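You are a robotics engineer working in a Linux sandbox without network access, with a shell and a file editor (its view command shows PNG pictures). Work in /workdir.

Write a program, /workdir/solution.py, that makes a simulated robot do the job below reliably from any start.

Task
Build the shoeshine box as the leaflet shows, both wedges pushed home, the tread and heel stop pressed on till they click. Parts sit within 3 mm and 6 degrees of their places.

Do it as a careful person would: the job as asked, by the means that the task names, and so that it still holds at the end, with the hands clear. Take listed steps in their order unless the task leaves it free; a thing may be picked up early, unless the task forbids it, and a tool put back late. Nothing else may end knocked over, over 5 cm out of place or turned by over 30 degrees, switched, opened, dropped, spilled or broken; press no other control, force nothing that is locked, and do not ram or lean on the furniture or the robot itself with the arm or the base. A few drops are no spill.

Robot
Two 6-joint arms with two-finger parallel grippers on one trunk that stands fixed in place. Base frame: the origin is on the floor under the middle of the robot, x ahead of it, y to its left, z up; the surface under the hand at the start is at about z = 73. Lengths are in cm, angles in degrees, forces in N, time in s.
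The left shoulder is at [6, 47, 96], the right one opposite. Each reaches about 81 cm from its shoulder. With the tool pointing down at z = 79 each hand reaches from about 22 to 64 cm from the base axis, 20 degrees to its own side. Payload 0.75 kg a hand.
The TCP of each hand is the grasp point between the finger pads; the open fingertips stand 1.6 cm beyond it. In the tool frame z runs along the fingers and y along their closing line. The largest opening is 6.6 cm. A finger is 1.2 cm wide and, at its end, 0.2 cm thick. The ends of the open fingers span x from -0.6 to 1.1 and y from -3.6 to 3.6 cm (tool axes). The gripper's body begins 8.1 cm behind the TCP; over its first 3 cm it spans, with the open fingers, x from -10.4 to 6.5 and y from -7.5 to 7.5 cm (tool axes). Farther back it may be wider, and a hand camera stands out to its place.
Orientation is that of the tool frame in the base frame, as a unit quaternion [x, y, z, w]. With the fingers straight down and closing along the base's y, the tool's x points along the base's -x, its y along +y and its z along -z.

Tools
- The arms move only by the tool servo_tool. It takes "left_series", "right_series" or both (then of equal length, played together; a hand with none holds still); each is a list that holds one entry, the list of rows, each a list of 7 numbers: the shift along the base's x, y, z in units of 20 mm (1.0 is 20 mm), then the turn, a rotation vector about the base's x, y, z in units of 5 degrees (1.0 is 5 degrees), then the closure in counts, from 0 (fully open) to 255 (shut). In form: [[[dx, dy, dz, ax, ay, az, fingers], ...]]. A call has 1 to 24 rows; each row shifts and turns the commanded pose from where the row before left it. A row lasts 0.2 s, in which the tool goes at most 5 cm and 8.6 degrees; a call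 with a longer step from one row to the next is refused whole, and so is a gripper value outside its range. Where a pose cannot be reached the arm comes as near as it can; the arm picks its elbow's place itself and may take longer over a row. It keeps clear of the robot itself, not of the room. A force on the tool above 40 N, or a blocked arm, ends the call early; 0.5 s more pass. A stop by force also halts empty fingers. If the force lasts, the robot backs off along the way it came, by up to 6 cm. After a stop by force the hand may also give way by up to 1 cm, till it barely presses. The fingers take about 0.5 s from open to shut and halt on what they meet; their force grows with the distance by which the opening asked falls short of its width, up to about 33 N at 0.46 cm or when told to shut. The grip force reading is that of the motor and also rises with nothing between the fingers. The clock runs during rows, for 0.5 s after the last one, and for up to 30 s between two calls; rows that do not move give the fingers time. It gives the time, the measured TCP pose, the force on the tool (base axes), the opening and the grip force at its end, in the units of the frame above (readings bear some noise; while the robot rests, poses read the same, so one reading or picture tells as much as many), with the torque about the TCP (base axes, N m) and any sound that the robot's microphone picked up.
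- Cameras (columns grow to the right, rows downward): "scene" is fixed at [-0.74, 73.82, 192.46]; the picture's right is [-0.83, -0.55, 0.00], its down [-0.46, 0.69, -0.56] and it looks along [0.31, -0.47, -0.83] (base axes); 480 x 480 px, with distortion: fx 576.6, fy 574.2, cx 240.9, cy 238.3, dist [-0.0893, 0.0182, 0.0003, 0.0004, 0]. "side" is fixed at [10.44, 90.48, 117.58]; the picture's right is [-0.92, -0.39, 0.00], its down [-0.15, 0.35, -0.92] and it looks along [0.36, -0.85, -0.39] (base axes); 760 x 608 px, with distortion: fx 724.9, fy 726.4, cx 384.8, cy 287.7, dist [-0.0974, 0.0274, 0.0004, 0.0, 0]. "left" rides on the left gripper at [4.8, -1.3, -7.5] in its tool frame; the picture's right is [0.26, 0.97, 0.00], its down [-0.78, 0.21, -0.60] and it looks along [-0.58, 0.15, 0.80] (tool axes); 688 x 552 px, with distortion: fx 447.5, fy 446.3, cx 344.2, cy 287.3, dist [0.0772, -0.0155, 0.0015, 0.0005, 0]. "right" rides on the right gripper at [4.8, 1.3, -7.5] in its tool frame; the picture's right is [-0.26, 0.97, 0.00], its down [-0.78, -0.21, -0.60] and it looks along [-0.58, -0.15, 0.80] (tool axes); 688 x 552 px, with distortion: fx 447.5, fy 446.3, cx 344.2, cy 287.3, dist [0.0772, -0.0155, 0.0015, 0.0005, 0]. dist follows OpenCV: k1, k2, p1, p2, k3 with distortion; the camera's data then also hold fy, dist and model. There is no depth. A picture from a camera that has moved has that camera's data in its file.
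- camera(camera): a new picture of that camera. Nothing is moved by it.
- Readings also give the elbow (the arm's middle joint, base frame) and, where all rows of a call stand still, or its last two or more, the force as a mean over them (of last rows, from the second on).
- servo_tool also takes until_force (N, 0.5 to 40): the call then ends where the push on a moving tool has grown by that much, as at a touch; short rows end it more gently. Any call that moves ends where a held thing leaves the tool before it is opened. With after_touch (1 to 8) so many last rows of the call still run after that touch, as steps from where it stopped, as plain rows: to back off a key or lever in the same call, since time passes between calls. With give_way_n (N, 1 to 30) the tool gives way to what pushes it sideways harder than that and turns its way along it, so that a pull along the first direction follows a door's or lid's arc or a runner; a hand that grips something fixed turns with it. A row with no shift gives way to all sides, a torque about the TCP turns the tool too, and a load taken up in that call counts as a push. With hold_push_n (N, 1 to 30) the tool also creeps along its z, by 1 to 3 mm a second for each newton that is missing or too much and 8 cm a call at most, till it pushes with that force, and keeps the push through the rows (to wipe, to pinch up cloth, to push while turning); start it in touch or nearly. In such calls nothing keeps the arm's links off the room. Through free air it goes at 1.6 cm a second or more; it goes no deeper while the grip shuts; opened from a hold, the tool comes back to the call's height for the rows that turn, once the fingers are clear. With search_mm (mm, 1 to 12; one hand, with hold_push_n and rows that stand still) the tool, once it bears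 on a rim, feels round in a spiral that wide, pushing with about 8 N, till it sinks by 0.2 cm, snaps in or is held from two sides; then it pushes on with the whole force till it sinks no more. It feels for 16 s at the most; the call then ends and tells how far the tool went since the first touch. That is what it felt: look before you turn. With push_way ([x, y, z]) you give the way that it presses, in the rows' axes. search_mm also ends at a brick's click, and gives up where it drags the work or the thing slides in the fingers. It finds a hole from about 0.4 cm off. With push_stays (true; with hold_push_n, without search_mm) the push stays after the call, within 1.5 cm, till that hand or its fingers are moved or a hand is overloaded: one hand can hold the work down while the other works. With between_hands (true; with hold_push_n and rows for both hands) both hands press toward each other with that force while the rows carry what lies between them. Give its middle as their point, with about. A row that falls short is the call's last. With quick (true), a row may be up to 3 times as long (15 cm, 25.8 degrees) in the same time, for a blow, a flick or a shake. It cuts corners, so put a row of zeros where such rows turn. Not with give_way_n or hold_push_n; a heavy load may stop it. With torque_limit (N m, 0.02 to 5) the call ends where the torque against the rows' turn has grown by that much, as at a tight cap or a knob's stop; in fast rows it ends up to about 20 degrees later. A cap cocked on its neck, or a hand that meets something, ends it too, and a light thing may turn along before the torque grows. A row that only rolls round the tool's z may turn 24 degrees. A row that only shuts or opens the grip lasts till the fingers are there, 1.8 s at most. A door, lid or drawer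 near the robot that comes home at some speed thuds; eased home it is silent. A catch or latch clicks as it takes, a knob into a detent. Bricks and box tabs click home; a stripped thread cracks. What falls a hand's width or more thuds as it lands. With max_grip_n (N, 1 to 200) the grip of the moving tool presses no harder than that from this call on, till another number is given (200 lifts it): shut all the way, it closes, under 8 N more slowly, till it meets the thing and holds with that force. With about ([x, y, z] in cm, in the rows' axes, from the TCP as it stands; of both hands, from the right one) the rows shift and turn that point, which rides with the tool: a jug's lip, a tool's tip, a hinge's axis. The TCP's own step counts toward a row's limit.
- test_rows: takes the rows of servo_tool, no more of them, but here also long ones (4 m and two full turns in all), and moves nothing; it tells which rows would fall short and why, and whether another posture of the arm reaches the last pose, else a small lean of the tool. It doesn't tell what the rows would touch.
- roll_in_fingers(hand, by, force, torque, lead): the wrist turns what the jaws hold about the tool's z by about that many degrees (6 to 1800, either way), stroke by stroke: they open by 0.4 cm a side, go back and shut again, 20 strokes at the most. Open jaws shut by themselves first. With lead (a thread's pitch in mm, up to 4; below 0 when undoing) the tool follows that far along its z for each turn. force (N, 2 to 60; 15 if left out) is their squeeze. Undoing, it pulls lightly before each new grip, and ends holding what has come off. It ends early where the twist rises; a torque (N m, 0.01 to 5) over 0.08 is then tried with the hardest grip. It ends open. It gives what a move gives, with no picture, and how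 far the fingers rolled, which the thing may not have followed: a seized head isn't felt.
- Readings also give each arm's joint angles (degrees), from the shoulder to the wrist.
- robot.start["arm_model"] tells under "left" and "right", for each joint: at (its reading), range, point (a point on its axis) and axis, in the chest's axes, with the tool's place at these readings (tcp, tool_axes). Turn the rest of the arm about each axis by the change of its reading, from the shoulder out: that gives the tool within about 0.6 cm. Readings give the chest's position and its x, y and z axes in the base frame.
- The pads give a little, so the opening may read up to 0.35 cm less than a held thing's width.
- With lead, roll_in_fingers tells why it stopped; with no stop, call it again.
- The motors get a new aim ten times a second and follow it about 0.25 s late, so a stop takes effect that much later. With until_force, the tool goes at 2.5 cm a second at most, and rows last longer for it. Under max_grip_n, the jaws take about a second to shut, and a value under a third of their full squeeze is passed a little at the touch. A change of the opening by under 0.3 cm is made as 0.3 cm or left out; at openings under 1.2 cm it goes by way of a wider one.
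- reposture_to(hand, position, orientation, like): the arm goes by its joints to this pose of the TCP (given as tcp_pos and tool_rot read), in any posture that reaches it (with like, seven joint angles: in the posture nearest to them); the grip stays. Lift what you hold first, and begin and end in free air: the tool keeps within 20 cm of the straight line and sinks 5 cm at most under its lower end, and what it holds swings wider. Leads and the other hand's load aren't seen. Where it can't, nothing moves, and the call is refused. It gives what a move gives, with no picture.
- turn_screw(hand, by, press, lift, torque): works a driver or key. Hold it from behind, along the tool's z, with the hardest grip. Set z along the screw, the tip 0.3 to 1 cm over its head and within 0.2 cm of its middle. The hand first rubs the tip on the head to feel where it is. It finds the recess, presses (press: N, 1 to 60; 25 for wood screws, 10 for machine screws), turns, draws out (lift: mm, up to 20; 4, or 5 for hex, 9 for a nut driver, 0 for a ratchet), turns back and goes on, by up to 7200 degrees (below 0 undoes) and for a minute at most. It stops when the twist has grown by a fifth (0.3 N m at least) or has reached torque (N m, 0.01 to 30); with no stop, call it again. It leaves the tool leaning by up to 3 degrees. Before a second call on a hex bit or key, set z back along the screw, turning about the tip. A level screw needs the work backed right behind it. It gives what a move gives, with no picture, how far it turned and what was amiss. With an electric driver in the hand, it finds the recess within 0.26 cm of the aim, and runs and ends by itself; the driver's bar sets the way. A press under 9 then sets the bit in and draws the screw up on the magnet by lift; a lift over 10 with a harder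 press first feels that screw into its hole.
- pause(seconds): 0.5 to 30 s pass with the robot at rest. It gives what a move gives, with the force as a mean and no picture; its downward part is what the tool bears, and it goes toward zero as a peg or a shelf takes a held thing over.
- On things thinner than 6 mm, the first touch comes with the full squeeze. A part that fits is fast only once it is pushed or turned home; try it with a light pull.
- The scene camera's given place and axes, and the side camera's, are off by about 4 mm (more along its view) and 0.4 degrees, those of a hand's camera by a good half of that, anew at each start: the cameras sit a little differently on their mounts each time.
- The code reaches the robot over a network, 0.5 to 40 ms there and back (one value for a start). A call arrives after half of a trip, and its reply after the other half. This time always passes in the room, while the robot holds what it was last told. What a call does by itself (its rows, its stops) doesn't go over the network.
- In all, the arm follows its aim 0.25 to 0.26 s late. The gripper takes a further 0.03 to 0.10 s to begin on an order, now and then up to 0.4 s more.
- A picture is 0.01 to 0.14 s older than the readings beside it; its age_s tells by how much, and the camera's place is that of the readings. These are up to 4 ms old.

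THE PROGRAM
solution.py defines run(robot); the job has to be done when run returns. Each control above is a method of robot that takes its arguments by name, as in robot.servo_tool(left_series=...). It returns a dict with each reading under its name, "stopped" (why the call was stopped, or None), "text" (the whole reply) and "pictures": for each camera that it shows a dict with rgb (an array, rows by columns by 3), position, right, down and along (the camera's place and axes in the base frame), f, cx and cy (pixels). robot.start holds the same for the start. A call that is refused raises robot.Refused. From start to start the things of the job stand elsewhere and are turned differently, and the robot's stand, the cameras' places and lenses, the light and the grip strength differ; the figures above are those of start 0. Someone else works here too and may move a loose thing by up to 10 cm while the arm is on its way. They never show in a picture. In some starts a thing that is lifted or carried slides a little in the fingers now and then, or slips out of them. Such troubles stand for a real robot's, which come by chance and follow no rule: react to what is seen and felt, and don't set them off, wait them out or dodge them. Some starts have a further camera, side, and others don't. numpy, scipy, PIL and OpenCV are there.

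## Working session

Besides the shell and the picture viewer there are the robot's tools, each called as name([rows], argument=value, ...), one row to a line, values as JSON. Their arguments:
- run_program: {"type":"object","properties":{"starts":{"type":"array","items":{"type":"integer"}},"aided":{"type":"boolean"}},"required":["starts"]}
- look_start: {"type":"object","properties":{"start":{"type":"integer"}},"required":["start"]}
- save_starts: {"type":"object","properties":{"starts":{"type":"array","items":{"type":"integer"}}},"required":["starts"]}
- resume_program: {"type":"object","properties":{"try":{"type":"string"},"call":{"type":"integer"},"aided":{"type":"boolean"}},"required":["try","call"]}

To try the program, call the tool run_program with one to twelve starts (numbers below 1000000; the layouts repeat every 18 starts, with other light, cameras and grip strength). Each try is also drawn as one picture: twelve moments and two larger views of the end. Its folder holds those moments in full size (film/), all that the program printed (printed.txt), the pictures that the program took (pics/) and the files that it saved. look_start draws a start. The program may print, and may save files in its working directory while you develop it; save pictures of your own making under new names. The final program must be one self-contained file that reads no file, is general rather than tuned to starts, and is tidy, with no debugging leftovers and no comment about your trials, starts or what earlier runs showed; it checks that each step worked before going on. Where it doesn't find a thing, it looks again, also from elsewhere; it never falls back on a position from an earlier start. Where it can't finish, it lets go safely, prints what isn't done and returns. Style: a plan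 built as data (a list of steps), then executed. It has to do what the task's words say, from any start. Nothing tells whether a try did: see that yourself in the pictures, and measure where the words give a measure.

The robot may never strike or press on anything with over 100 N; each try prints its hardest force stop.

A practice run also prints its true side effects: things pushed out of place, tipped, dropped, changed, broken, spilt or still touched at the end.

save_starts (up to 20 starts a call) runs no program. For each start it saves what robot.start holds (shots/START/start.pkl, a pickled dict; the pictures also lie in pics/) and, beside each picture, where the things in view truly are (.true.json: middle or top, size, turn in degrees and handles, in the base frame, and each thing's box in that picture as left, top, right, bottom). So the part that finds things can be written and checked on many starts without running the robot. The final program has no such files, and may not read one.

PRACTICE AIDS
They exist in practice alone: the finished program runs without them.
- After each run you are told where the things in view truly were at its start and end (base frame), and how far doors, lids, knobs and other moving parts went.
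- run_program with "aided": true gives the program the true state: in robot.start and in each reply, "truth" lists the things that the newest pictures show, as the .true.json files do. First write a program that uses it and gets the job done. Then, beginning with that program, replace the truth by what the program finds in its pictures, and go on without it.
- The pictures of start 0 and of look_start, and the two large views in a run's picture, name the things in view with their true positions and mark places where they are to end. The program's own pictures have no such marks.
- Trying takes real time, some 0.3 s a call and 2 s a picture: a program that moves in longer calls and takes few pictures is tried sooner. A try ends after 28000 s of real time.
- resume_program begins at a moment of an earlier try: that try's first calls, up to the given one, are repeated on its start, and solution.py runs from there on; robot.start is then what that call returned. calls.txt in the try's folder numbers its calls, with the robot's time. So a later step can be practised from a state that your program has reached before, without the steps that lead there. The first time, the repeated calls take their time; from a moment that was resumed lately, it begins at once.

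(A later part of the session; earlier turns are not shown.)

run_program(starts=[143,144,145,146,147,148,149,150,151])

```text
start 143: the program ran to its end; ended at 3078 s after 1424 calls; force stops 0; side effects: none; picture: runs/035_start143/film.png
truly, at the start (base frame, cm): box floor middle [45.2, 8.3, 73.8], turned 102.0 degrees; red side board middle [24.9, 36.9, 77.3], turned -94.0 degrees; red side board middle [30.3, 36.5, 77.3], turned -94.0 degrees; divider middle [35.7, 36.2, 77.3], turned -94.0 degrees; divider middle [41.1, 35.8, 77.3], turned -94.0 degrees; end board middle [46.5, 35.4, 83.2], turned -94.0 degrees; end board middle [51.8, 35.1, 83.2], turned -94.0 degrees; bridge board middle [26.1, -1.1, 73.7], turned -88.0 degrees; red wedge middle [44.5, -10.3, 73.8], turned -175.0 degrees; pillar middle [48.0, -15.3, 75.8], turned -39.0 degrees; red wedge middle [33.3, -12.0, 73.8], turned 76.0 degrees; pillar middle [53.9, -12.1, 75.8], turned -167.0 degrees; footrest middle [27.0, -31.5, 73.6], turned -90.0 degrees; brass heel stop middle [32.9, -17.8, 73.7], turned 74.0 degrees; rubber tread middle [25.9, -23.7, 74.6], turned 63.0 degrees; board stand middle [38.4, 36.0, 74.6], turned -94.0 degrees
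truly, at the end (base frame, cm): box floor middle [42.1, 1.7, 73.8], turned 94.0 degrees; red side board middle [36.0, 1.3, 78.2], turned 94.0 degrees; red side board middle [48.3, 2.2, 78.2], turned 94.0 degrees; divider middle [41.9, 5.5, 78.2], turned -176.0 degrees; divider middle [42.4, -2.1, 78.2], turned 4.0 degrees; end board middle [41.3, 13.2, 82.9], turned -176.0 degrees; end board middle [42.9, -9.7, 82.9], turned -176.0 degrees; bridge board middle [42.1, 1.8, 88.9], turned -86.0 degrees; red wedge middle [41.3, 13.6, 90.4], turned 94.0 degrees; pillar middle [41.8, 6.8, 91.3], turned -101.0 degrees; red wedge middle [42.9, -10.1, 90.4], turned -88.0 degrees; pillar middle [42.5, -3.2, 91.3], turned 85.0 degrees; footrest middle [42.2, 1.9, 93.6], turned 94.0 degrees; brass heel stop middle [42.7, -5.7, 94.5], turned -86.0 degrees; rubber tread middle [41.9, 6.8, 94.2], turned -86.0 degrees; timer knob middle [29.5, 58.0, 73.9], turned -40.0 degrees
put in the heel stop: something is in the way of the right hand

start 144: the program ran to its end; ended at 2965 s after 1340 calls; force stops 0; side effects: none; picture: runs/035_start144/film.png
truly, at the start (base frame, cm): box floor middle [47.6, 10.3, 73.8], turned -81.0 degrees; red side board middle [27.9, 36.3, 77.3], turned -90.0 degrees; red side board middle [33.3, 36.3, 77.3], turned -90.0 degrees; divider middle [38.7, 36.3, 77.3], turned -90.0 degrees; divider middle [44.1, 36.3, 77.3], turned -90.0 degrees; end board middle [49.5, 36.3, 83.2], turned -90.0 degrees; end board middle [54.9, 36.3, 83.2], turned -90.0 degrees; bridge board middle [25.3, 3.6, 73.7], turned -92.0 degrees; red wedge middle [32.8, -8.6, 73.8], turned -67.0 degrees; pillar middle [41.4, -9.1, 75.8], turned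 8.0 degrees; red wedge middle [30.7, -36.2, 73.8], turned -79.0 degrees; pillar middle [52.0, -8.1, 75.8], turned 74.0 degrees; footrest middle [24.2, -24.6, 73.6], turned -88.0 degrees; brass heel stop middle [43.9, -15.4, 74.1], turned 90.0 degrees; rubber tread middle [27.9, 8.4, 74.5], turned 157.0 degrees; board stand middle [41.4, 36.3, 74.6], turned -90.0 degrees
truly, at the end (base frame, cm): box floor middle [44.6, 3.5, 73.8], turned -83.0 degrees; red side board middle [38.5, 2.7, 78.2], turned 97.0 degrees; red side board middle [50.7, 4.3, 78.2], turned 97.0 degrees; divider middle [44.2, 7.2, 78.2], turned 7.0 degrees; divider middle [45.1, -0.3, 78.2], turned -173.0 degrees; end board middle [43.1, 14.9, 82.9], turned 7.0 degrees; end board middle [46.0, -7.9, 82.9], turned -173.0 degrees; bridge board middle [44.6, 3.5, 88.9], turned -83.0 degrees; red wedge middle [43.1, 15.3, 90.4], turned 98.0 degrees; pillar middle [44.0, 8.5, 91.3], turned -27.0 degrees; red wedge middle [46.0, -8.3, 90.4], turned -83.0 degrees; pillar middle [45.2, -1.4, 91.3], turned 34.0 degrees; footrest middle [44.6, 3.5, 93.6], turned 97.0 degrees; brass heel stop middle [45.6, -4.0, 94.5], turned 97.0 degrees; rubber tread middle [44.0, 8.5, 94.2], turned 98.0 degrees; timer knob middle [29.5, 63.0, 73.9], turned -40.0 degrees
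lay the floor ready: the floor is not where it was

start 145: the program ran to its end; ended at 2653 s after 1187 calls; force stops 0; side effects: none; picture: runs/035_start145/film.png
truly, at the start (base frame, cm): box floor middle [51.1, 4.5, 73.8], turned -100.0 degrees; red side board middle [31.0, 32.7, 77.3], turned -82.0 degrees; red side board middle [36.4, 33.4, 77.3], turned -82.0 degrees; divider middle [41.7, 34.2, 77.3], turned -82.0 degrees; divider middle [47.1, 34.9, 77.3], turned -82.0 degrees; end board middle [52.4, 35.7, 83.2], turned -82.0 degrees; end board middle [57.8, 36.4, 83.2], turned -82.0 degrees; bridge board middle [35.2, 0.0, 73.7], turned -92.0 degrees; red wedge middle [28.0, -8.3, 73.8], turned 57.0 degrees; pillar middle [66.3, -24.8, 75.8], turned -70.0 degrees; red wedge middle [41.6, -16.5, 73.8], turned -74.0 degrees; pillar middle [57.7, -15.9, 75.8], turned 142.0 degrees; footrest middle [30.2, -35.6, 73.6], turned 78.0 degrees; brass heel stop middle [58.6, -29.4, 75.1], turned -109.0 degrees; rubber tread middle [40.3, -27.5, 74.0], turned 42.0 degrees; board stand middle [44.4, 34.6, 74.6], turned -82.0 degrees
truly, at the end (base frame, cm): box floor middle [41.4, 1.5, 73.8], turned -86.0 degrees; red side board middle [35.2, 1.2, 78.2], turned 94.0 degrees; red side board middle [47.6, 2.0, 78.2], turned 94.0 degrees; divider middle [41.6, -2.3, 78.2], turned -176.0 degrees; divider middle [41.1, 5.3, 78.2], turned -176.0 degrees; end board middle [40.7, 13.0, 83.0], turned 4.0 degrees; end board middle [42.2, -9.9, 82.9], turned -176.0 degrees; bridge board middle [41.5, 1.6, 88.9], turned 94.0 degrees; red wedge middle [40.7, 13.4, 90.4], turned 93.0 degrees; pillar middle [41.9, -3.4, 91.3], turned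 -14.0 degrees; red wedge middle [42.3, -10.2, 90.4], turned -86.0 degrees; pillar middle [41.2, 6.6, 91.3], turned -157.0 degrees; footrest middle [41.5, 1.6, 93.6], turned 94.0 degrees; brass heel stop middle [42.1, -5.9, 94.5], turned -87.0 degrees; rubber tread middle [41.1, 6.6, 94.2], turned -86.0 degrees; timer knob middle [34.5, 58.0, 73.9], turned -40.0 degrees

start 146: the program ran to its end; ended at 3003 s after 1324 calls; force stops 0; side effects: none; picture: runs/035_start146/film.png
truly, at the start (base frame, cm): box floor middle [51.0, 2.7, 73.8], turned -5.0 degrees; red side board middle [30.3, 28.4, 77.3], turned -90.0 degrees; red side board middle [35.7, 28.4, 77.3], turned -90.0 degrees; divider middle [41.1, 28.4, 77.3], turned -90.0 degrees; divider middle [46.5, 28.3, 77.3], turned -90.0 degrees; end board middle [51.9, 28.3, 83.2], turned -90.0 degrees; end board middle [57.3, 28.3, 83.2], turned -90.0 degrees; bridge board middle [29.7, -4.8, 73.7], turned -98.0 degrees; red wedge middle [44.1, -12.3, 73.8], turned -101.0 degrees; pillar middle [33.5, -39.7, 75.8], turned -6.0 degrees; red wedge middle [44.2, -26.9, 73.8], turned 144.0 degrees; pillar middle [53.2, -26.1, 75.8], turned 100.0 degrees; footrest middle [27.0, -41.8, 73.6], turned -90.0 degrees; brass heel stop middle [27.8, -20.4, 75.1], turned -96.0 degrees; rubber tread middle [22.8, -38.6, 73.9], turned -112.0 degrees; board stand middle [43.8, 28.4, 74.6], turned -90.0 degrees
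truly, at the end (base frame, cm): box floor middle [42.1, -0.9, 73.8], turned -85.0 degrees; red side board middle [35.9, -1.4, 78.2], turned 95.0 degrees; red side board middle [48.2, -0.3, 78.2], turned 95.0 degrees; divider middle [42.4, -4.7, 78.2], turned 5.0 degrees; divider middle [41.8, 2.9, 78.2], turned 5.0 degrees; end board middle [43.1, -12.3, 82.9], turned -175.0 degrees; end board middle [41.1, 10.6, 83.0], turned -175.0 degrees; bridge board middle [42.2, -0.8, 88.9], turned -85.0 degrees; red wedge middle [43.2, -12.6, 90.4], turned -85.0 degrees; pillar middle [42.6, -5.8, 91.3], turned 155.0 degrees; red wedge middle [41.1, 11.0, 90.4], turned 96.0 degrees; pillar middle [41.8, 4.2, 91.3], turned 78.0 degrees; footrest middle [42.2, -0.7, 93.6], turned 95.0 degrees; brass heel stop middle [42.9, -8.3, 94.5], turned -86.0 degrees; rubber tread middle [41.8, 4.2, 94.2], turned 95.0 degrees; timer knob middle [29.5, 48.0, 73.9], turned -40.0 degrees
lay the floor ready: the floor is not where it was

start 147: the program ran to its end; ended at 3056 s after 1415 calls; force stops 0; side effects: none; picture: runs/035_start147/film.png
truly, at the start (base frame, cm): box floor middle [56.7, -2.0, 73.8], turned -91.0 degrees; red side board middle [42.9, 28.6, 77.3], turned -100.0 degrees; red side board middle [48.2, 27.7, 77.3], turned -100.0 degrees; divider middle [53.6, 26.7, 77.3], turned -100.0 degrees; divider middle [58.9, 25.8, 77.3], turned -100.0 degrees; end board middle [64.2, 24.8, 83.2], turned -100.0 degrees; end board middle [69.5, 23.9, 83.2], turned -100.0 degrees; bridge board middle [34.8, -6.7, 73.7], turned -91.0 degrees; red wedge middle [51.2, -23.2, 73.8], turned 119.0 degrees; pillar middle [44.3, -29.1, 75.8], turned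 22.0 degrees; red wedge middle [43.9, -36.9, 73.8], turned -42.0 degrees; pillar middle [33.4, -32.4, 75.8], turned -18.0 degrees; footrest middle [36.0, -52.3, 73.6], turned -89.0 degrees; brass heel stop middle [39.3, -35.9, 73.7], turned 2.0 degrees; rubber tread middle [53.4, -14.9, 75.5], turned -7.0 degrees
truly, at the end (base frame, cm): box floor middle [46.7, -0.9, 73.8], turned -91.0 degrees; red side board middle [40.6, -0.8, 78.2], turned -91.0 degrees; red side board middle [53.0, -1.0, 78.2], turned -91.0 degrees; divider middle [46.7, -4.7, 78.2], turned -1.0 degrees; divider middle [46.9, 2.9, 78.2], turned -1.0 degrees; end board middle [46.5, -12.4, 82.9], turned -1.0 degrees; end board middle [47.0, 10.6, 82.9], turned 179.0 degrees; bridge board middle [46.8, -0.9, 88.9], turned -91.0 degrees; red wedge middle [47.0, 10.9, 90.4], turned 89.0 degrees; pillar middle [46.9, 4.1, 91.3], turned -60.0 degrees; red wedge middle [46.5, -12.7, 90.4], turned -91.0 degrees; pillar middle [46.7, -5.9, 91.3], turned 119.0 degrees; footrest middle [46.8, -0.8, 93.6], turned 89.0 degrees; brass heel stop middle [46.7, -8.4, 94.5], turned -90.0 degrees; rubber tread middle [46.9, 4.2, 94.2], turned 89.0 degrees; timer knob middle [39.5, 48.0, 73.9], turned -40.0 degrees
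put in the heel stop: something is in the way of the right hand

start 148: the program ran to its end; ended at 3204 s after 1433 calls; force stops 0; side effects: none; picture: runs/035_start148/film.png
truly, at the start (base frame, cm): box floor middle [49.9, 4.1, 73.8], turned -84.0 degrees; red side board middle [25.6, 39.5, 77.3], turned -86.0 degrees; red side board middle [31.0, 39.9, 77.3], turned -86.0 degrees; divider middle [36.4, 40.2, 77.3], turned -86.0 degrees; divider middle [41.8, 40.5, 77.3], turned -86.0 degrees; end board middle [47.2, 40.9, 83.2], turned -86.0 degrees; end board middle [52.6, 41.2, 83.2], turned -86.0 degrees; bridge board middle [26.4, 4.1, 73.7], turned -89.0 degrees; red wedge middle [35.1, 8.6, 73.8], turned 42.0 degrees; pillar middle [56.6, -14.6, 75.8], turned -64.0 degrees; red wedge middle [44.9, -41.2, 73.8], turned 54.0 degrees; pillar middle [33.2, -38.6, 75.8], turned -66.0 degrees; footrest middle [24.7, -26.3, 73.6], turned -93.0 degrees; brass heel stop middle [44.4, -15.7, 75.1], turned 73.0 degrees; rubber tread middle [44.7, -1.0, 75.5], turned -154.0 degrees; fittings board middle [42.0, -23.9, 74.2], turned -84.0 degrees
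truly, at the end (base frame, cm): box floor middle [42.5, 3.0, 73.8], turned -85.0 degrees; red side board middle [36.4, 2.4, 78.2], turned 95.0 degrees; red side board middle [48.7, 3.6, 78.2], turned 95.0 degrees; divider middle [42.2, 6.8, 78.2], turned -175.0 degrees; divider middle [42.9, -0.8, 78.2], turned -175.0 degrees; end board middle [41.4, 14.5, 83.0], turned -175.0 degrees; end board middle [43.6, -8.4, 82.9], turned -175.0 degrees; bridge board middle [42.5, 3.0, 88.9], turned -85.0 degrees; red wedge middle [41.4, 14.8, 90.4], turned 97.0 degrees; pillar middle [42.0, 8.0, 91.3], turned -91.0 degrees; red wedge middle [43.6, -8.7, 90.4], turned -85.0 degrees; pillar middle [42.9, -2.0, 91.3], turned 97.0 degrees; footrest middle [42.4, 3.0, 93.6], turned 95.0 degrees; brass heel stop middle [43.1, -4.5, 94.5], turned -85.0 degrees; rubber tread middle [42.0, 8.0, 94.2], turned 95.0 degrees; board stand middle [39.0, 40.4, 74.6], turned -86.0 degrees
put in the footrest: no hand gets at the footrest
put in the footrest: no hand gets at the footrest

start 149: the program ran to its end; ended at 2963 s after 1317 calls; force stops 0; side effects: none; picture: runs/035_start149/film.png
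truly, at the start (base frame, cm): box floor middle [49.7, 2.8, 73.8], turned -110.0 degrees; red side board middle [42.1, 39.2, 77.3], turned -108.0 degrees; red side board middle [47.3, 37.5, 77.3], turned -108.0 degrees; divider middle [52.4, 35.9, 77.3], turned -108.0 degrees; divider middle [57.5, 34.2, 77.3], turned -108.0 degrees; end board middle [62.7, 32.6, 83.2], turned -108.0 degrees; end board middle [67.8, 30.9, 83.2], turned -108.0 degrees; bridge board middle [31.5, 0.5, 73.7], turned -93.0 degrees; red wedge middle [38.9, -30.3, 73.8], turned 114.0 degrees; pillar middle [63.5, -35.6, 75.8], turned -98.0 degrees; red wedge middle [38.4, -39.7, 73.8], turned -61.0 degrees; pillar middle [63.6, -26.8, 75.8], turned 156.0 degrees; footrest middle [30.9, -30.8, 73.6], turned -85.0 degrees; brass heel stop middle [34.4, -21.2, 74.1], turned 65.0 degrees; rubber tread middle [58.3, -6.7, 73.8], turned -68.0 degrees; board stand middle [55.0, 35.1, 74.6], turned -108.0 degrees
truly, at the end (base frame, cm): box floor middle [44.9, 1.5, 73.8], turned -88.0 degrees; red side board middle [38.7, 1.3, 78.2], turned 92.0 degrees; red side board middle [51.1, 1.8, 78.2], turned 92.0 degrees; divider middle [45.1, -2.3, 78.2], turned -178.0 degrees; divider middle [44.8, 5.3, 78.2], turned -178.0 degrees; end board middle [44.5, 13.0, 82.9], turned -178.0 degrees; end board middle [45.4, -10.0, 82.9], turned -178.0 degrees; bridge board middle [44.9, 1.6, 88.9], turned -88.0 degrees; red wedge middle [44.4, 13.4, 90.4], turned 94.0 degrees; pillar middle [45.2, -3.4, 91.3], turned -80.0 degrees; red wedge middle [45.4, -10.3, 90.4], turned -87.0 degrees; pillar middle [44.8, 6.6, 91.3], turned 150.0 degrees; footrest middle [45.0, 1.6, 93.6], turned 93.0 degrees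; brass heel stop middle [45.3, -5.9, 94.5], turned 93.0 degrees; rubber tread middle [44.8, 6.6, 94.2], turned -87.0 degrees; timer knob middle [34.5, 58.0, 73.9], turned -40.0 degrees
lay the floor ready: no hand gets at the tread

start 150: the program ran to its end; ended at 2659 s after 1225 calls; force stops 0; side effects: none; picture: runs/035_start150/film.png
truly, at the start (base frame, cm): box floor middle [50.2, 0.6, 73.8], turned 96.0 degrees; red side board middle [34.4, 33.3, 77.3], turned -97.0 degrees; red side board middle [39.7, 32.7, 77.3], turned -97.0 degrees; divider middle [45.1, 32.1, 77.3], turned -97.0 degrees; divider middle [50.5, 31.5, 77.3], turned -97.0 degrees; end board middle [55.8, 30.9, 83.2], turned -97.0 degrees; end board middle [61.2, 30.3, 83.2], turned -97.0 degrees; bridge board middle [29.1, 1.0, 73.7], turned -79.0 degrees; red wedge middle [21.3, -35.8, 73.8], turned 93.0 degrees; pillar middle [32.4, -20.7, 75.8], turned -110.0 degrees; red wedge middle [37.9, -17.7, 73.8], turned -96.0 degrees; pillar middle [56.0, -30.7, 75.8], turned -164.0 degrees; footrest middle [27.1, -36.5, 73.6], turned -88.0 degrees; brass heel stop middle [46.7, -50.0, 73.7], turned -59.0 degrees; rubber tread middle [51.3, -18.6, 73.8], turned -93.0 degrees; fittings board middle [42.8, -37.7, 74.2], turned -88.0 degrees
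truly, at the end (base frame, cm): box floor middle [43.2, 3.6, 73.8], turned 92.0 degrees; red side board middle [37.0, 3.4, 78.2], turned -88.0 degrees; red side board middle [49.4, 3.9, 78.2], turned -88.0 degrees; divider middle [43.4, -0.2, 78.2], turned 3.0 degrees; divider middle [43.1, 7.4, 78.2], turned 2.0 degrees; end board middle [42.7, 15.1, 82.9], turned -178.0 degrees; end board middle [43.6, -7.9, 82.9], turned -178.0 degrees; bridge board middle [43.2, 3.6, 88.9], turned -87.0 degrees; red wedge middle [43.6, -8.1, 90.4], turned -88.0 degrees; pillar middle [43.0, 8.7, 91.3], turned -3.0 degrees; red wedge middle [42.7, 15.4, 90.4], turned 92.0 degrees; pillar middle [43.4, -1.3, 91.3], turned 159.0 degrees; footrest middle [43.2, 3.7, 93.6], turned 93.0 degrees; brass heel stop middle [43.5, -3.9, 94.5], turned -87.0 degrees; rubber tread middle [43.0, 8.7, 94.2], turned -87.0 degrees; timer knob middle [29.5, 53.0, 73.9], turned -40.0 degrees

start 151: the program ran to its end; ended at 2734 s after 1276 calls; force stops 0; side effects: none; picture: runs/035_start151/film.png
truly, at the start (base frame, cm): box floor middle [46.3, -1.5, 73.8], turned -101.0 degrees; red side board middle [27.4, 33.6, 77.3], turned -107.0 degrees; red side board middle [32.5, 32.0, 77.3], turned -107.0 degrees; divider middle [37.7, 30.4, 77.3], turned -107.0 degrees; divider middle [42.9, 28.8, 77.3], turned -107.0 degrees; end board middle [48.0, 27.3, 83.2], turned -107.0 degrees; end board middle [53.2, 25.7, 83.2], turned -107.0 degrees; bridge board middle [27.7, -4.0, 73.7], turned -87.0 degrees; red wedge middle [31.8, -46.7, 73.8], turned 135.0 degrees; pillar middle [31.2, -25.0, 75.8], turned 79.0 degrees; red wedge middle [29.8, -37.5, 73.8],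 turned -108.0 degrees; pillar middle [54.8, -22.3, 75.8], turned -68.0 degrees; footrest middle [23.7, -34.9, 73.6], turned 89.0 degrees; brass heel stop middle [43.5, -13.0, 75.4], turned -151.0 degrees; rubber tread middle [37.3, 1.4, 74.6], turned 36.0 degrees; board stand middle [40.3, 29.6, 74.6], turned -107.0 degrees
truly, at the end (base frame, cm): box floor middle [42.1, 1.1, 73.8], turned -94.0 degrees; red side board middle [36.0, 1.6, 78.2], turned 86.0 degrees; red side board middle [48.4, 0.7, 78.2], turned 86.0 degrees; divider middle [41.9, -2.7, 78.2], turned 176.0 degrees; divider middle [42.5, 4.9, 78.2], turned -4.0 degrees; end board middle [43.0, 12.6, 82.9], turned 176.0 degrees; end board middle [41.3, -10.3, 82.9], turned 176.0 degrees; bridge board middle [42.2, 1.2, 88.9], turned -94.0 degrees; red wedge middle [41.3, -10.6, 90.4], turned -93.0 degrees; pillar middle [41.9, -3.8, 91.3], turned -31.0 degrees; red wedge middle [43.0, 13.0, 90.4], turned 86.0 degrees; pillar middle [42.5, 6.2, 91.3], turned 2.0 degrees; footrest middle [42.2, 1.2, 93.6], turned 87.0 degrees; brass heel stop middle [41.8, -6.3, 94.5], turned -94.0 degrees; rubber tread middle [42.5, 6.2, 94.2], turned -93.0 degrees; timer knob middle [29.5, 53.0, 73.9], turned -40.0 degrees
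```

View /workdir/runs/035_start148/film.png

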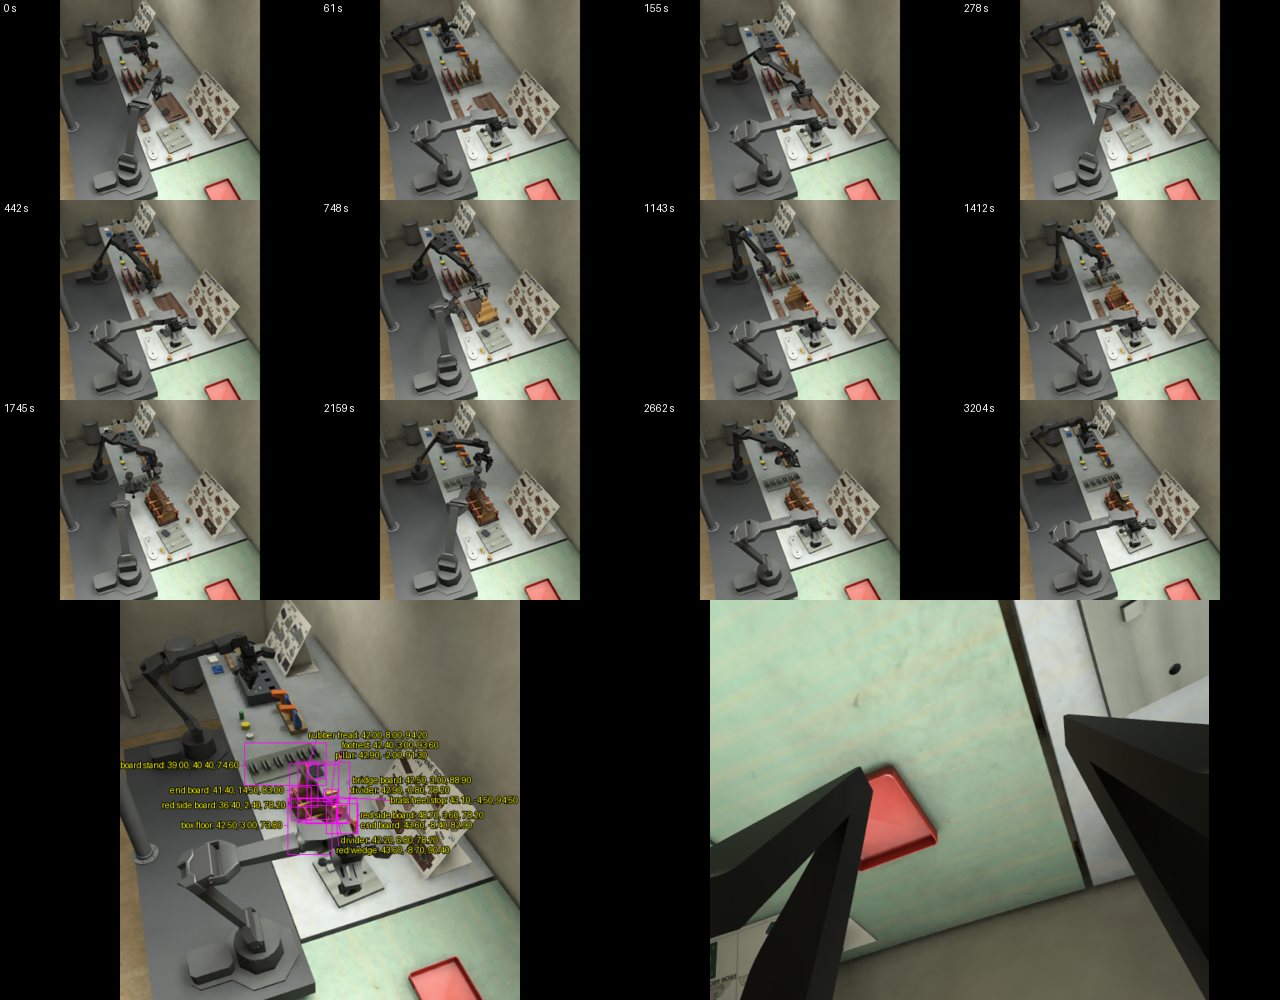

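```bash
cd /workdir; for r in runs/035_*; do echo $r; cat $r/printed.txt; done; cat dev/piclist.py; head -c 1500 runs/035_start148/calls.txt; grep -c . runs/035_start148/calls.txt
```

```text
runs/035_start143
put in the heel stop: something is in the way of the right hand
runs/035_start144
lay the floor ready: the floor is not where it was
runs/035_start145
runs/035_start146
lay the floor ready: the floor is not where it was
runs/035_start147
put in the heel stop: something is in the way of the right hand
runs/035_start148
put in the footrest: no hand gets at the footrest
put in the footrest: no hand gets at the footrest
runs/035_start149
lay the floor ready: no hand gets at the tread
runs/035_start150
runs/035_start151
import glob,os,sys,json
run=sys.argv[1]; a,b=int(sys.argv[2]),int(sys.argv[3])
fs=sorted((int(os.path.basename(f).split('_')[0]),f) for f in glob.glob(f'/workdir/runs/{run}/pics/*.json'))
print(' '.join('%d%s(%d)'%(n,os.path.basename(f).split('_')[1][0],json.load(open(f))['position'][2]) for n,f in fs if a<=n<=b and n>0))
1 1.4 s servo_tool
2 4.7 s servo_tool
3 5.5 s reposture_to
4 7.6 s servo_tool
5 12.2 s servo_tool
6 12.9 s reposture_to
7 15.5 s servo_tool
8 15.5 s camera
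9 20.8 s servo_tool
10 23.2 s servo_tool
11 23.2 s camera
12 25.8 s servo_tool
13 25.8 s camera
14 29.1 s servo_tool
15 29.1 s camera
16 31.3 s servo_tool
17 31.3 s camera
18 33.9 s servo_tool
19 33.9 s camera
20 39.3 s servo_tool
21 41.2 s servo_tool
22 41.2 s camera
23 45.8 s servo_tool
24 45.8 s camera
25 49.4 s servo_tool
26 49.4 s camera
27 54.0 s servo_tool
28 54.0 s camera
29 57.0 s servo_tool
30 57.0 s camera
31 61.0 s servo_tool
32 63.5 s servo_tool
33 63.5 s camera
34 68.9 s servo_tool
35 71.2 s servo_tool
36 71.3 s camera
37 73.8 s servo_tool
38 73.8 s camera
39 77.4 s servo_tool
40 77.4 s camera
41 79.6 s servo_tool
42 79.6 s camera
43 82.2 s servo_tool
44 82.2 s camera
45 87.5 s servo_tool
46 89.5 s servo_tool
47 89.5 s camera
48 94.1 s servo_tool
49 94.1 s camera
50 97.7 s servo_tool
51 97.7 s camera
52 102.3 s servo_tool
53 102.3 s camera
54 105.2 s servo_tool
55 105.3 s camera
56 109.2 s servo_tool
57 144.6 s servo_tool
58 144.6 s camera
59 150.1 s servo_tool
60 155.2 s servo_tool
61 155.2 s camera
62 159.7 s servo_tool
63 159.7 s camera
64 164.8 s servo_tool
65 164.8 s camera
66 168.6 s servo_tool
67 168.7 s camera
68 174.1 s servo_tool
69 178.0 s servo_tool
70 178.1 s camera
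71 197.8 s servo_tool
72 200.0 s servo_tool
73 201.7 s servo_tool
74 203.1 s servo_tool
75 205.1 s servo_tool
76 206.4 s servo_tool
1433
```

```bash
cd /workdir; cat > /tmp/t2.py <<'E'
import glob,os,sys,json
import numpy as np
run=sys.argv[1]
fs=sorted((int(os.path.basename(f).split('_')[0]),f) for f in glob.glob(f'/workdir/runs/{run}/pics/*.json'))
out=[]
for n,f in fs:
    if n==0: continue
    j=json.load(open(f)); p=np.array(j['position']); a=np.array(j['along'])
    hit=p+a*(74-p[2])/min(a[2],-0.2)
    out.append('%d%s(%d,%d|%d)'%(n,os.path.basename(f).split('_')[1][0],hit[0],hit[1],p[2]))
a,b=int(sys.argv[2]),int(sys.argv[3])
print(len(out)); print(' '.join(out[a:b]))
E
python /tmp/t2.py 035_start148 250 420; echo; python /tmp/t2.py 035_start149 20 110
```

```text
409
966l(48,0|103) 967r(101,75|95) 971l(-4,-73|98) 975l(51,-8|105) 981r(58,-5|91) 984r(65,-21|96) 987r(86,11|89) 991r(63,6|83) 1000r(112,74|98) 1003l(-19,-46|95) 1006l(120,-20|96) 1014l(120,-20|96) 1015r(102,65|97) 1017l(120,-20|96) 1019l(132,-8|104) 1022l(20,5|106) 1029l(20,5|106) 1030r(102,66|97) 1032l(-20,-46|95) 1034l(20,5|107) 1046l(20,5|107) 1047r(108,72|100) 1049l(19,5|107) 1051l(31,8|111) 1057r(37,-43|91) 1059r(35,-43|90) 1061r(37,-40|90) 1064r(29,-45|87) 1075r(66,19|101) 1078l(121,-30|95) 1082l(53,-84|95) 1086l(53,-84|95) 1087r(63,17|99) 1089l(54,-85|95) 1091l(3,-76|95) 1093l(70,-49|101) 1102l(70,-50|101) 1103r(66,19|103) 1105l(71,-50|101) 1107l(87,-40|102) 1112r(29,-25|88) 1115r(11,-31|84) 1119r(31,-32|83) 1121r(35,-30|88) 1123r(36,-32|83) 1126r(26,-28|85) 1129r(36,-30|87) 1142r(28,-6|86) 1149r(34,-6|95) 1152r(31,-8|84) 1156r(26,-9|98) 1167r(11,-15|89) 1170r(39,-24|98) 1173r(12,-32|86) 1177l(40,51|111) 1180l(44,43|113) 1182l(49,38|111) 1184l(41,7|111) 1186l(43,10|116) 1188l(44,7|110) 1192l(45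,41|112) 1194l(34,8|109) 1196l(41,12|112) 1198l(24,39|110) 1200l(54,35|113) 1203r(39,-51|111) 1206r(47,-48|114) 1208r(54,-44|112) 1210r(46,2|116) 1212r(38,-17|112) 1214r(50,-9|115) 1217r(40,-33|113) 1219r(37,-7|106) 1221r(41,-8|118) 1223r(30,-37|114) 1225r(54,-36|115) 1229r(27,-32|85) 1231r(19,-29|83) 1234r(32,-28|88) 1237l(34,44|111) 1240l(45,46|116) 1242l(45,46|107) 1244l(44,-1|114) 1247l(44,15|115) 1249l(45,1|113) 1252l(44,33|115) 1254l(37,4|109) 1256l(44,7|115) 1258l(36,38|114) 1260l(46,36|109) 1263r(43,-46|111) 1266r(45,-45|113) 1268r(47,-45|111) 1270r(40,1|114) 1272r(42,-14|114) 1274r(46,0|113) 1277r(40,-39|111) 1279r(41,-3|109) 1281r(42,-11|113) 1283r(28,-40|113) 1285r(59,-33|116) 1288r(26,-31|88) 1290r(25,-30|84) 1293r(33,-26|88) 1295r(28,-21|87) 1309r(40,-1|108) 1312l(136,-32|99) 1315l(57,-67|100) 1320l(57,-67|100) 1321r(41,-1|105) 1323l(57,-68|99) 1326l(163,-40|105) 1329l(55,-58|107) 1331l(55,-58|107) 1332r(41,-1|104) 1337l(55,-58|107) 1338r(40,-2|108) 1341l(127,-45|98) 1345l(-1,-84|98) 1351r(26,-10|83) 1354r(48,-26|87) 1357r(28,-23|91) 1361r(26,7|82) 1374r(49,132|100) 1376l(62,-20|110) 1378l(55,-65|99) 1383l(55,-66|99) 1384r(48,122|99) 1386l(55,-67|99) 1388l(77,-53|99) 1390l(53,-28|105) 1397l(53,-28|105) 1398r(48,136|102) 1400l(53,-63|97) 1402l(60,-4|101) 1406r(31,0|90) 1409r(30,-8|83) 1412r(29,2|91) 1414r(26,3|85) 1427r(37,10|104) 1430l(141,-40|99) 1432l(122,-72|99) 1436l(122,-72|99) 1437r(37,8|102) 1439l(122,-73|99) 1441l(140,-41|99) 1443l(121,-72|100) 1452l(122,-72|100) 1453r(37,7|105) 1455l(121,-71|98) 1457l(105,-8|102) 1483l(65,6|109) 1484r(69,-10|110) 1488r(-31,79|99) 1491r(121,-9|105) 1492l(66,6|109) 1493r(121,-9|105) 1495r(82,-2|106) 1497r(50,-10|110)

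359
66r(29,-37|114) 68r(54,-36|114) 74l(55,0|84) 78l(46,5|91) 81l(73,-10|84) 87r(61,0|86) 91r(61,-12|85) 95r(52,-7|88) 108r(65,-12|90) 112r(51,-7|90) 115r(59,-6|79) 120l(42,43|113) 123l(47,44|115) 126l(51,40|113) 128l(43,6|112) 130l(40,14|113) 132l(45,0|115) 136l(39,35|112) 138l(32,8|108) 140l(40,13|113) 142l(30,41|114) 145l(51,38|112) 148r(38,-43|111) 151r(41,-48|111) 154r(47,-41|109) 156r(41,0|111) 158r(46,-7|119) 160r(44,-1|113) 163r(38,-40|112) 166r(34,0|109) 168r(44,-12|113) 170r(31,-35|115) 172r(48,-35|110) 177l(54,-8|81) 180l(47,6|91) 183l(64,4|82) 189r(55,-9|88) 192r(53,-3|85) 196r(78,-9|81) 198r(77,0|82) 212r(63,-31|79) 218r(62,-64|87) 221r(50,-33|99) 224r(52,-32|80) 227l(62,12|85) 246l(32,-3|91) 250l(62,-1|96) 253l(41,8|106) 256l(61,3|91) 260l(71,41|103) 262l(77,64|91) 265l(171,9|97) 277l(56,-81|91) 279r(95,-7|89) 283r(47,-1|79) 289r(47,-1|79) 290l(55,-74|90) 293r(44,-14|91) 296r(47,-2|78) 299r(41,-13|96) 314l(63,-112|97) 315r(42,-13|96) 319r(62,10|91) 323r(48,11|90) 328l(77,-11|86) 331l(121,37|91) 334l(62,29|99) 338l(93,27|101) 351l(52,-31|96) 354r(75,39|86) 357r(48,4|95) 362r(48,4|95) 363l(52,-28|95) 366r(52,22|80) 369r(48,4|95) 372r(76,40|86) 386l(50,-14|101) 387r(76,40|86) 389r(89,21|86) 391r(79,44|86) 396l(45,31|92) 399l(56,32|92) 401l(50,32|94) 405l(52,58|88) 417l(57,-35|93) 420r(88,17|86) 424r(51,8|102) 429r(51,8|102) 430l(55,-24|88) 432r(52,0|95)
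```

```bash
cd /workdir; python dev/pick.py 035_start148 4 0.55 1112 1115 1119 1121 1123 1126 1129 1142 1167 1170 1173 1229 1234 1288 1290 1295; cp /tmp/a.png /tmp/b.png; python dev/pick.py 035_start149 4 0.55 108 112 115 177 180 183 189 192 196 198 212 221
```

```text
(no output)
```

View /tmp/b.png

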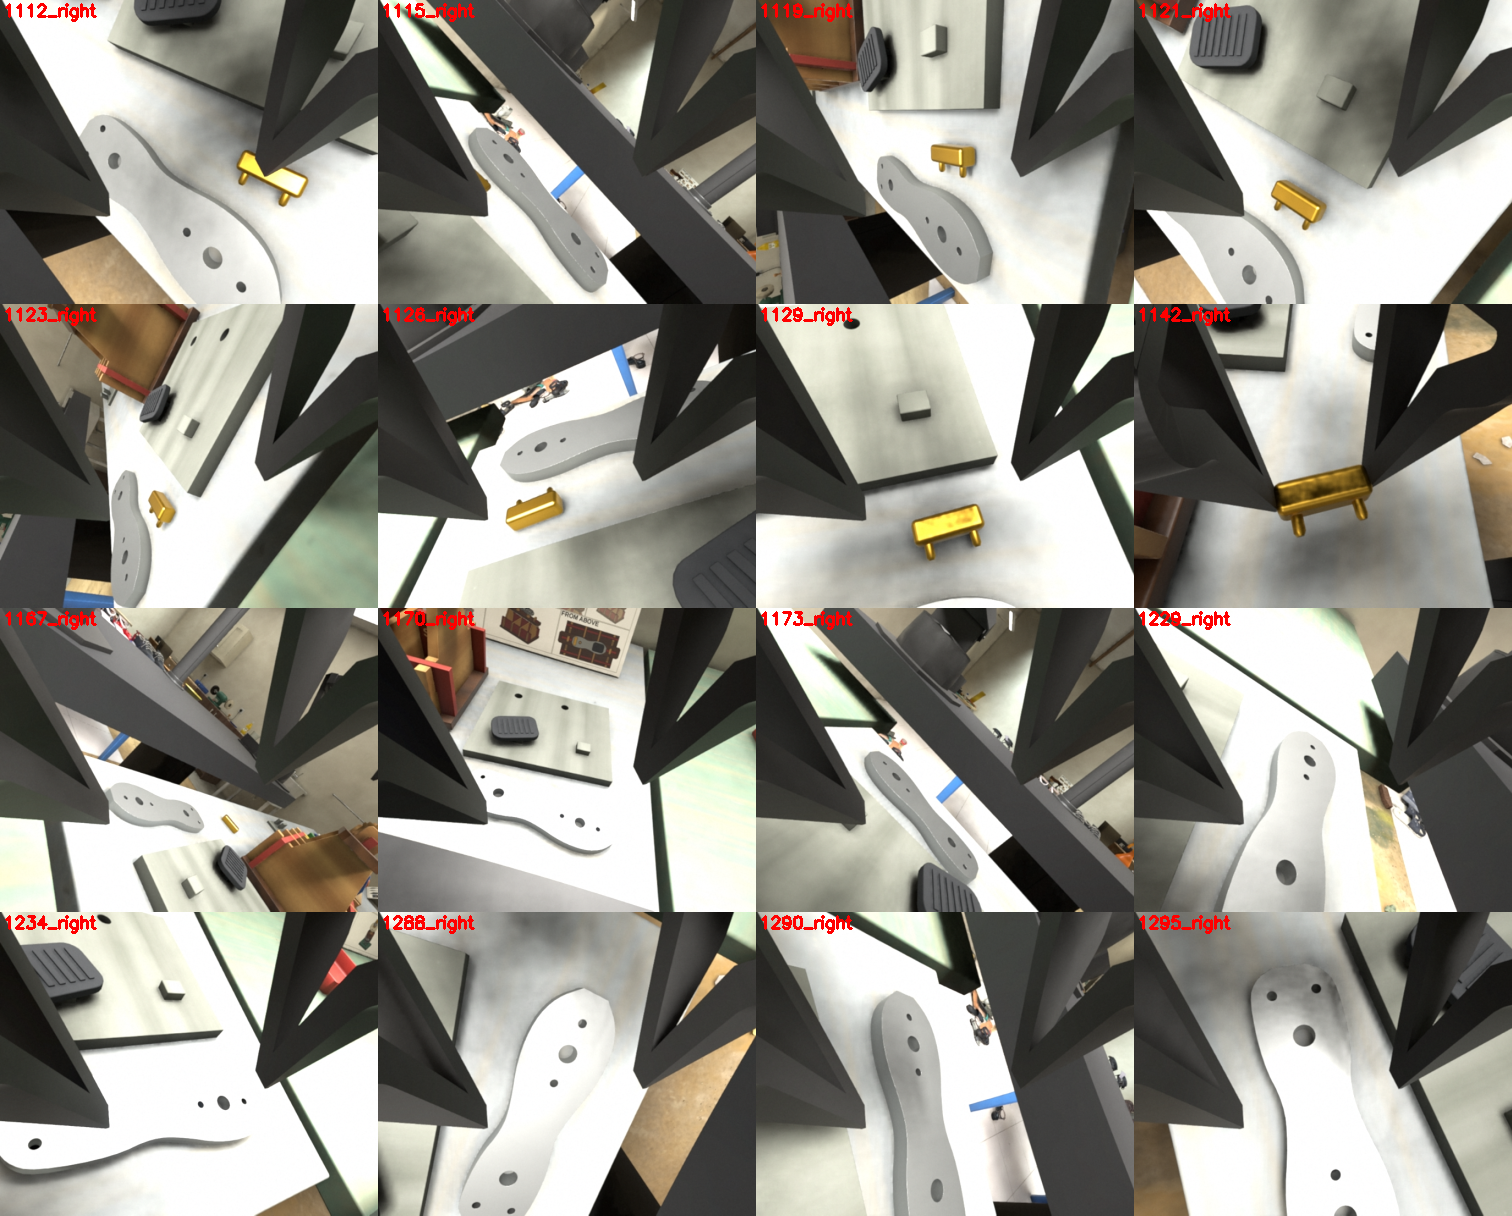

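View /tmp/a.png

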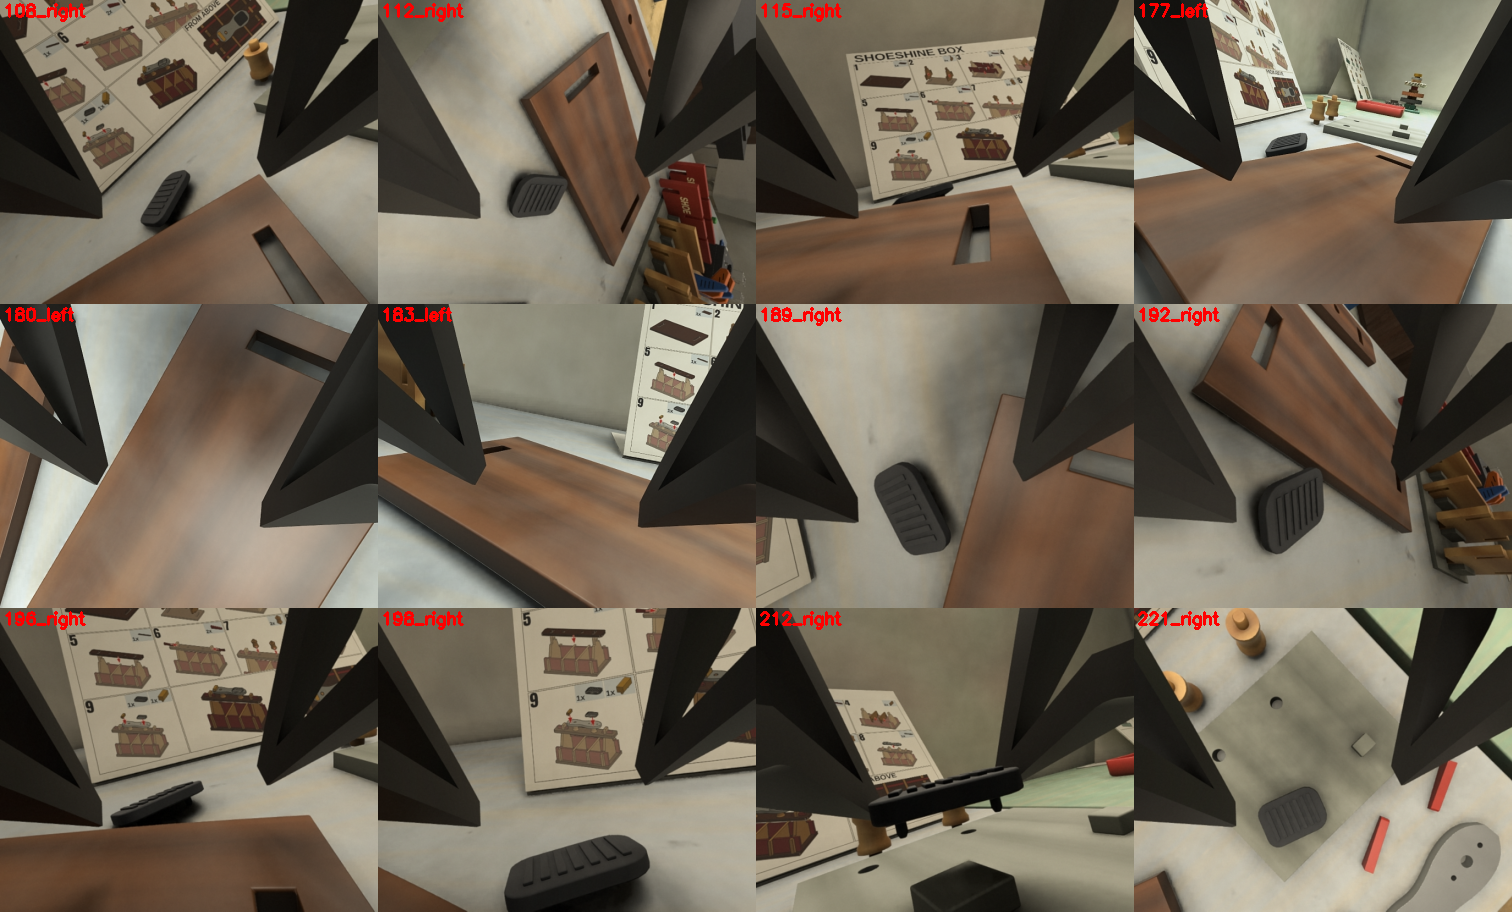

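```bash
cd /workdir; for r in 032_start130 030_start112 027_start76; do echo "## $r"; grep -n -A14 "checkpoint put in the footrest" runs/$r/out.txt | grep -v " fit \|hint" | head -12 | cut -c1-170; done; for r in 032_start131 030_start113 027_start77; do echo "## $r"; grep -E "tread|site" runs/$r/out.txt | grep -v " fit \|hint" | head -8 | cut -c1-170; done; ls runs/032_start130/ck* | tr '\n' ' '
```

```text
## 032_start130
397:1052 ==== checkpoint put in the footrest clock 2286.3 cpu 409
399-1060  direct inf stop inf False
400-1060  rake footrest right [ 1.   -0.05  0.  ] [ 3.   -0.14  0.  ]
401-1070   raked [-0.34  0.32  0.18  0.31  0.3   0.2 ] [-7.1, -4.0, 2.9]
403-1080  grasp right footrest 4.39 4.0 [-0.03 -0.5  -0.87] [-0.04  0.5  -0.87] [ 47.53  40.51  55.16  21.37  63.64 122.17]
405-1088   at grasp [ 0.06 -0.04  0.02 -0.   -0.1  -0.09]
406-1089   closed 4.04 4.0 [ 0.05 -0.03  0.02  0.    0.03 -0.29]
409-1099   seen 4.47 [-0.49  0.15 -0.09 -0.49  0.11  0.09]
## 030_start112
429:1102 ==== checkpoint put in the footrest clock 2560.6 cpu 439
431-1112  direct inf stop inf False
432-1112 move aside heel stop [ 29.94 -31.32  73.62]
434-1120    found heel stop [0.8  0.71] [ 29.95 -31.35  73.6 ] [ 0.    1.   -0.05]
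435-1120  direct inf stop 7.15 [27.32 -3.71 73.64]
436-1120  grasp right heel stop 1.88 4.0 [-0.05 -0.01 -1.  ] [-0. -0. -1.] [ 64.18  42.55  87.27  -3.16  48.2  129.34]
438-1130   at grasp [-0.02  0.03  0.    0.04  0.2   0.3 ]
439-1131   closed 3.91 4.0 [-0.02  0.04  0.01  0.16  0.2   0.41]
442-1153    found heel stop [0.85 0.75] [27.38 -3.99 73.63] [-0.01  1.    0.02]
443-1153  direct inf stop inf False
## 027_start76
405:1099 ==== checkpoint put in the footrest clock 2392.9 cpu 472
407-1110  direct inf stop inf False
408-1110 move aside heel stop [ 29.86 -31.32  73.57]
410-1118    found heel stop [0.75 0.62] [ 29.93 -31.38  73.53] [ 0.    1.   -0.02]
411-1118  direct inf stop 7.53 [27.32 -3.71 73.64]
412-1118  grasp right heel stop 2.09 4.0 [-0.15 -0.02 -0.99] [-0.05  0.12 -0.99] [ 61.41  39.82  92.69   5.25  41.11 120.61]
414-1127   at grasp [ 0.02  0.04  0.03  0.04 -0.06  0.  ]
415-1128   closed 3.91 4.0 [ 0.02  0.04  0.03 -0.09 -0.18 -0.1 ]
418-1145    scan heel stop 0.6 [ 0.11  0.13 -0.07]
419-1145    scan heel stop 0.61 [ 0.16 -0.02 -0.06]
## 032_start131
  56    found tread [0.86] [58.18 -6.05 73.68] [-0. -0.  1.]
  64 site 8.41 [44.  2.] 91.0 from [49.41  3.43] 70.73 to 91.0 False
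  64 move aside tread [58.18 -6.05 73.68]
  73    found tread [0.8  0.75] [58.09 -6.   73.77] [ 0.   -0.01  1.  ]
  73  grasp right tread 14.38 6.2 [ 0.46  0.18 -0.87] [ 0.47 -0.17 -0.87] [ 38.73  33.61 107.87 -56.25  33.88 -80.47]
 100    found tread [0.8 0.7] [ 48.   -25.94  75.34] [-0.01  0.    1.  ]
 100 site 8.41 [44.  2.] 91.0 from [49.41  3.43] 70.73 to 91.0 False
 125 site 6.07 [44.55  2.04] 93.01 from [44.55  2.04] 93.01 to 93.01 False
## 030_start113
  56    found tread [0.86] [58.18 -5.87 73.68] [0.01 0.   1.  ]
  64 site 8.39 [44.  2.] 91.0 from [49.45  3.53] 70.93 to 91.0 False
  64 move aside tread [58.18 -5.87 73.68]
  75    found tread [0.79 0.74] [58.13 -5.86 73.69] [ 0.01 -0.    1.  ]
  75  rake tread right [0.61 0.8  0.  ] [0.91 1.19 0.  ]
  93    scan tread 0.23 [-0.22 -0.13 -0.03]
  93    scan tread 0.23 [-0.22 -0.13 -0.03]
  93    found tread [0.3  0.42 0.68] [58.67 -5.49 73.7 ] [-0.   -0.38  0.93]
## 027_start77
  56    found tread [0.82] [58.22 -6.   73.65] [-0.01 -0.    1.  ]
  64 site 8.41 [44.  2.] 91.0 from [49.42  3.47] 70.73 to 91.0 False
  64 move aside tread [58.22 -6.   73.65]
  75    found tread [0.76 0.65] [58.17 -6.01 73.69] [-0.01  0.    1.  ]
  75  grasp right tread 14.84 6.2 [ 0.46  0.2  -0.87] [ 0.47 -0.17 -0.87] [ 38.72  33.64 107.7  -55.99  33.87 -80.85]
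  98    found tread [0.82 0.74] [ 47.79 -25.94  75.27] [-0.  0.  1.]
  98 site 8.41 [44.  2.] 91.0 from [49.42  3.47] 70.73 to 91.0 False
 121 site 5.92 [44.52  2.28] 92.5 from [44.52  2.28] 92.5 to 92.5 False
runs/032_start130/ck0.pkl runs/032_start130/ck1052.pkl runs/032_start130/ck1129.pkl runs/032_start130/ck1158.pkl runs/032_start130/ck1212.pkl runs/032_start130/ck1265.pkl runs/032_start130/ck1320.pkl runs/032_start130/ck1361.pkl runs/032_start130/ck222.pkl runs/032_start130/ck289.pkl runs/032_start130/ck347.pkl runs/032_start130/ck414.pkl runs/032_start130/ck480.pkl runs/032_start130/ck541.pkl runs/032_start130/ck56.pkl runs/032_start130/ck560.pkl runs/032_start130/ck613.pkl runs/032_start130/ck666.pkl runs/032_start130/ck727.pkl runs/032_start130/ck798.pkl runs/032_start130/ck878.pkl runs/032_start130/ck925.pkl runs/032_start130/ck993.pkl 
```

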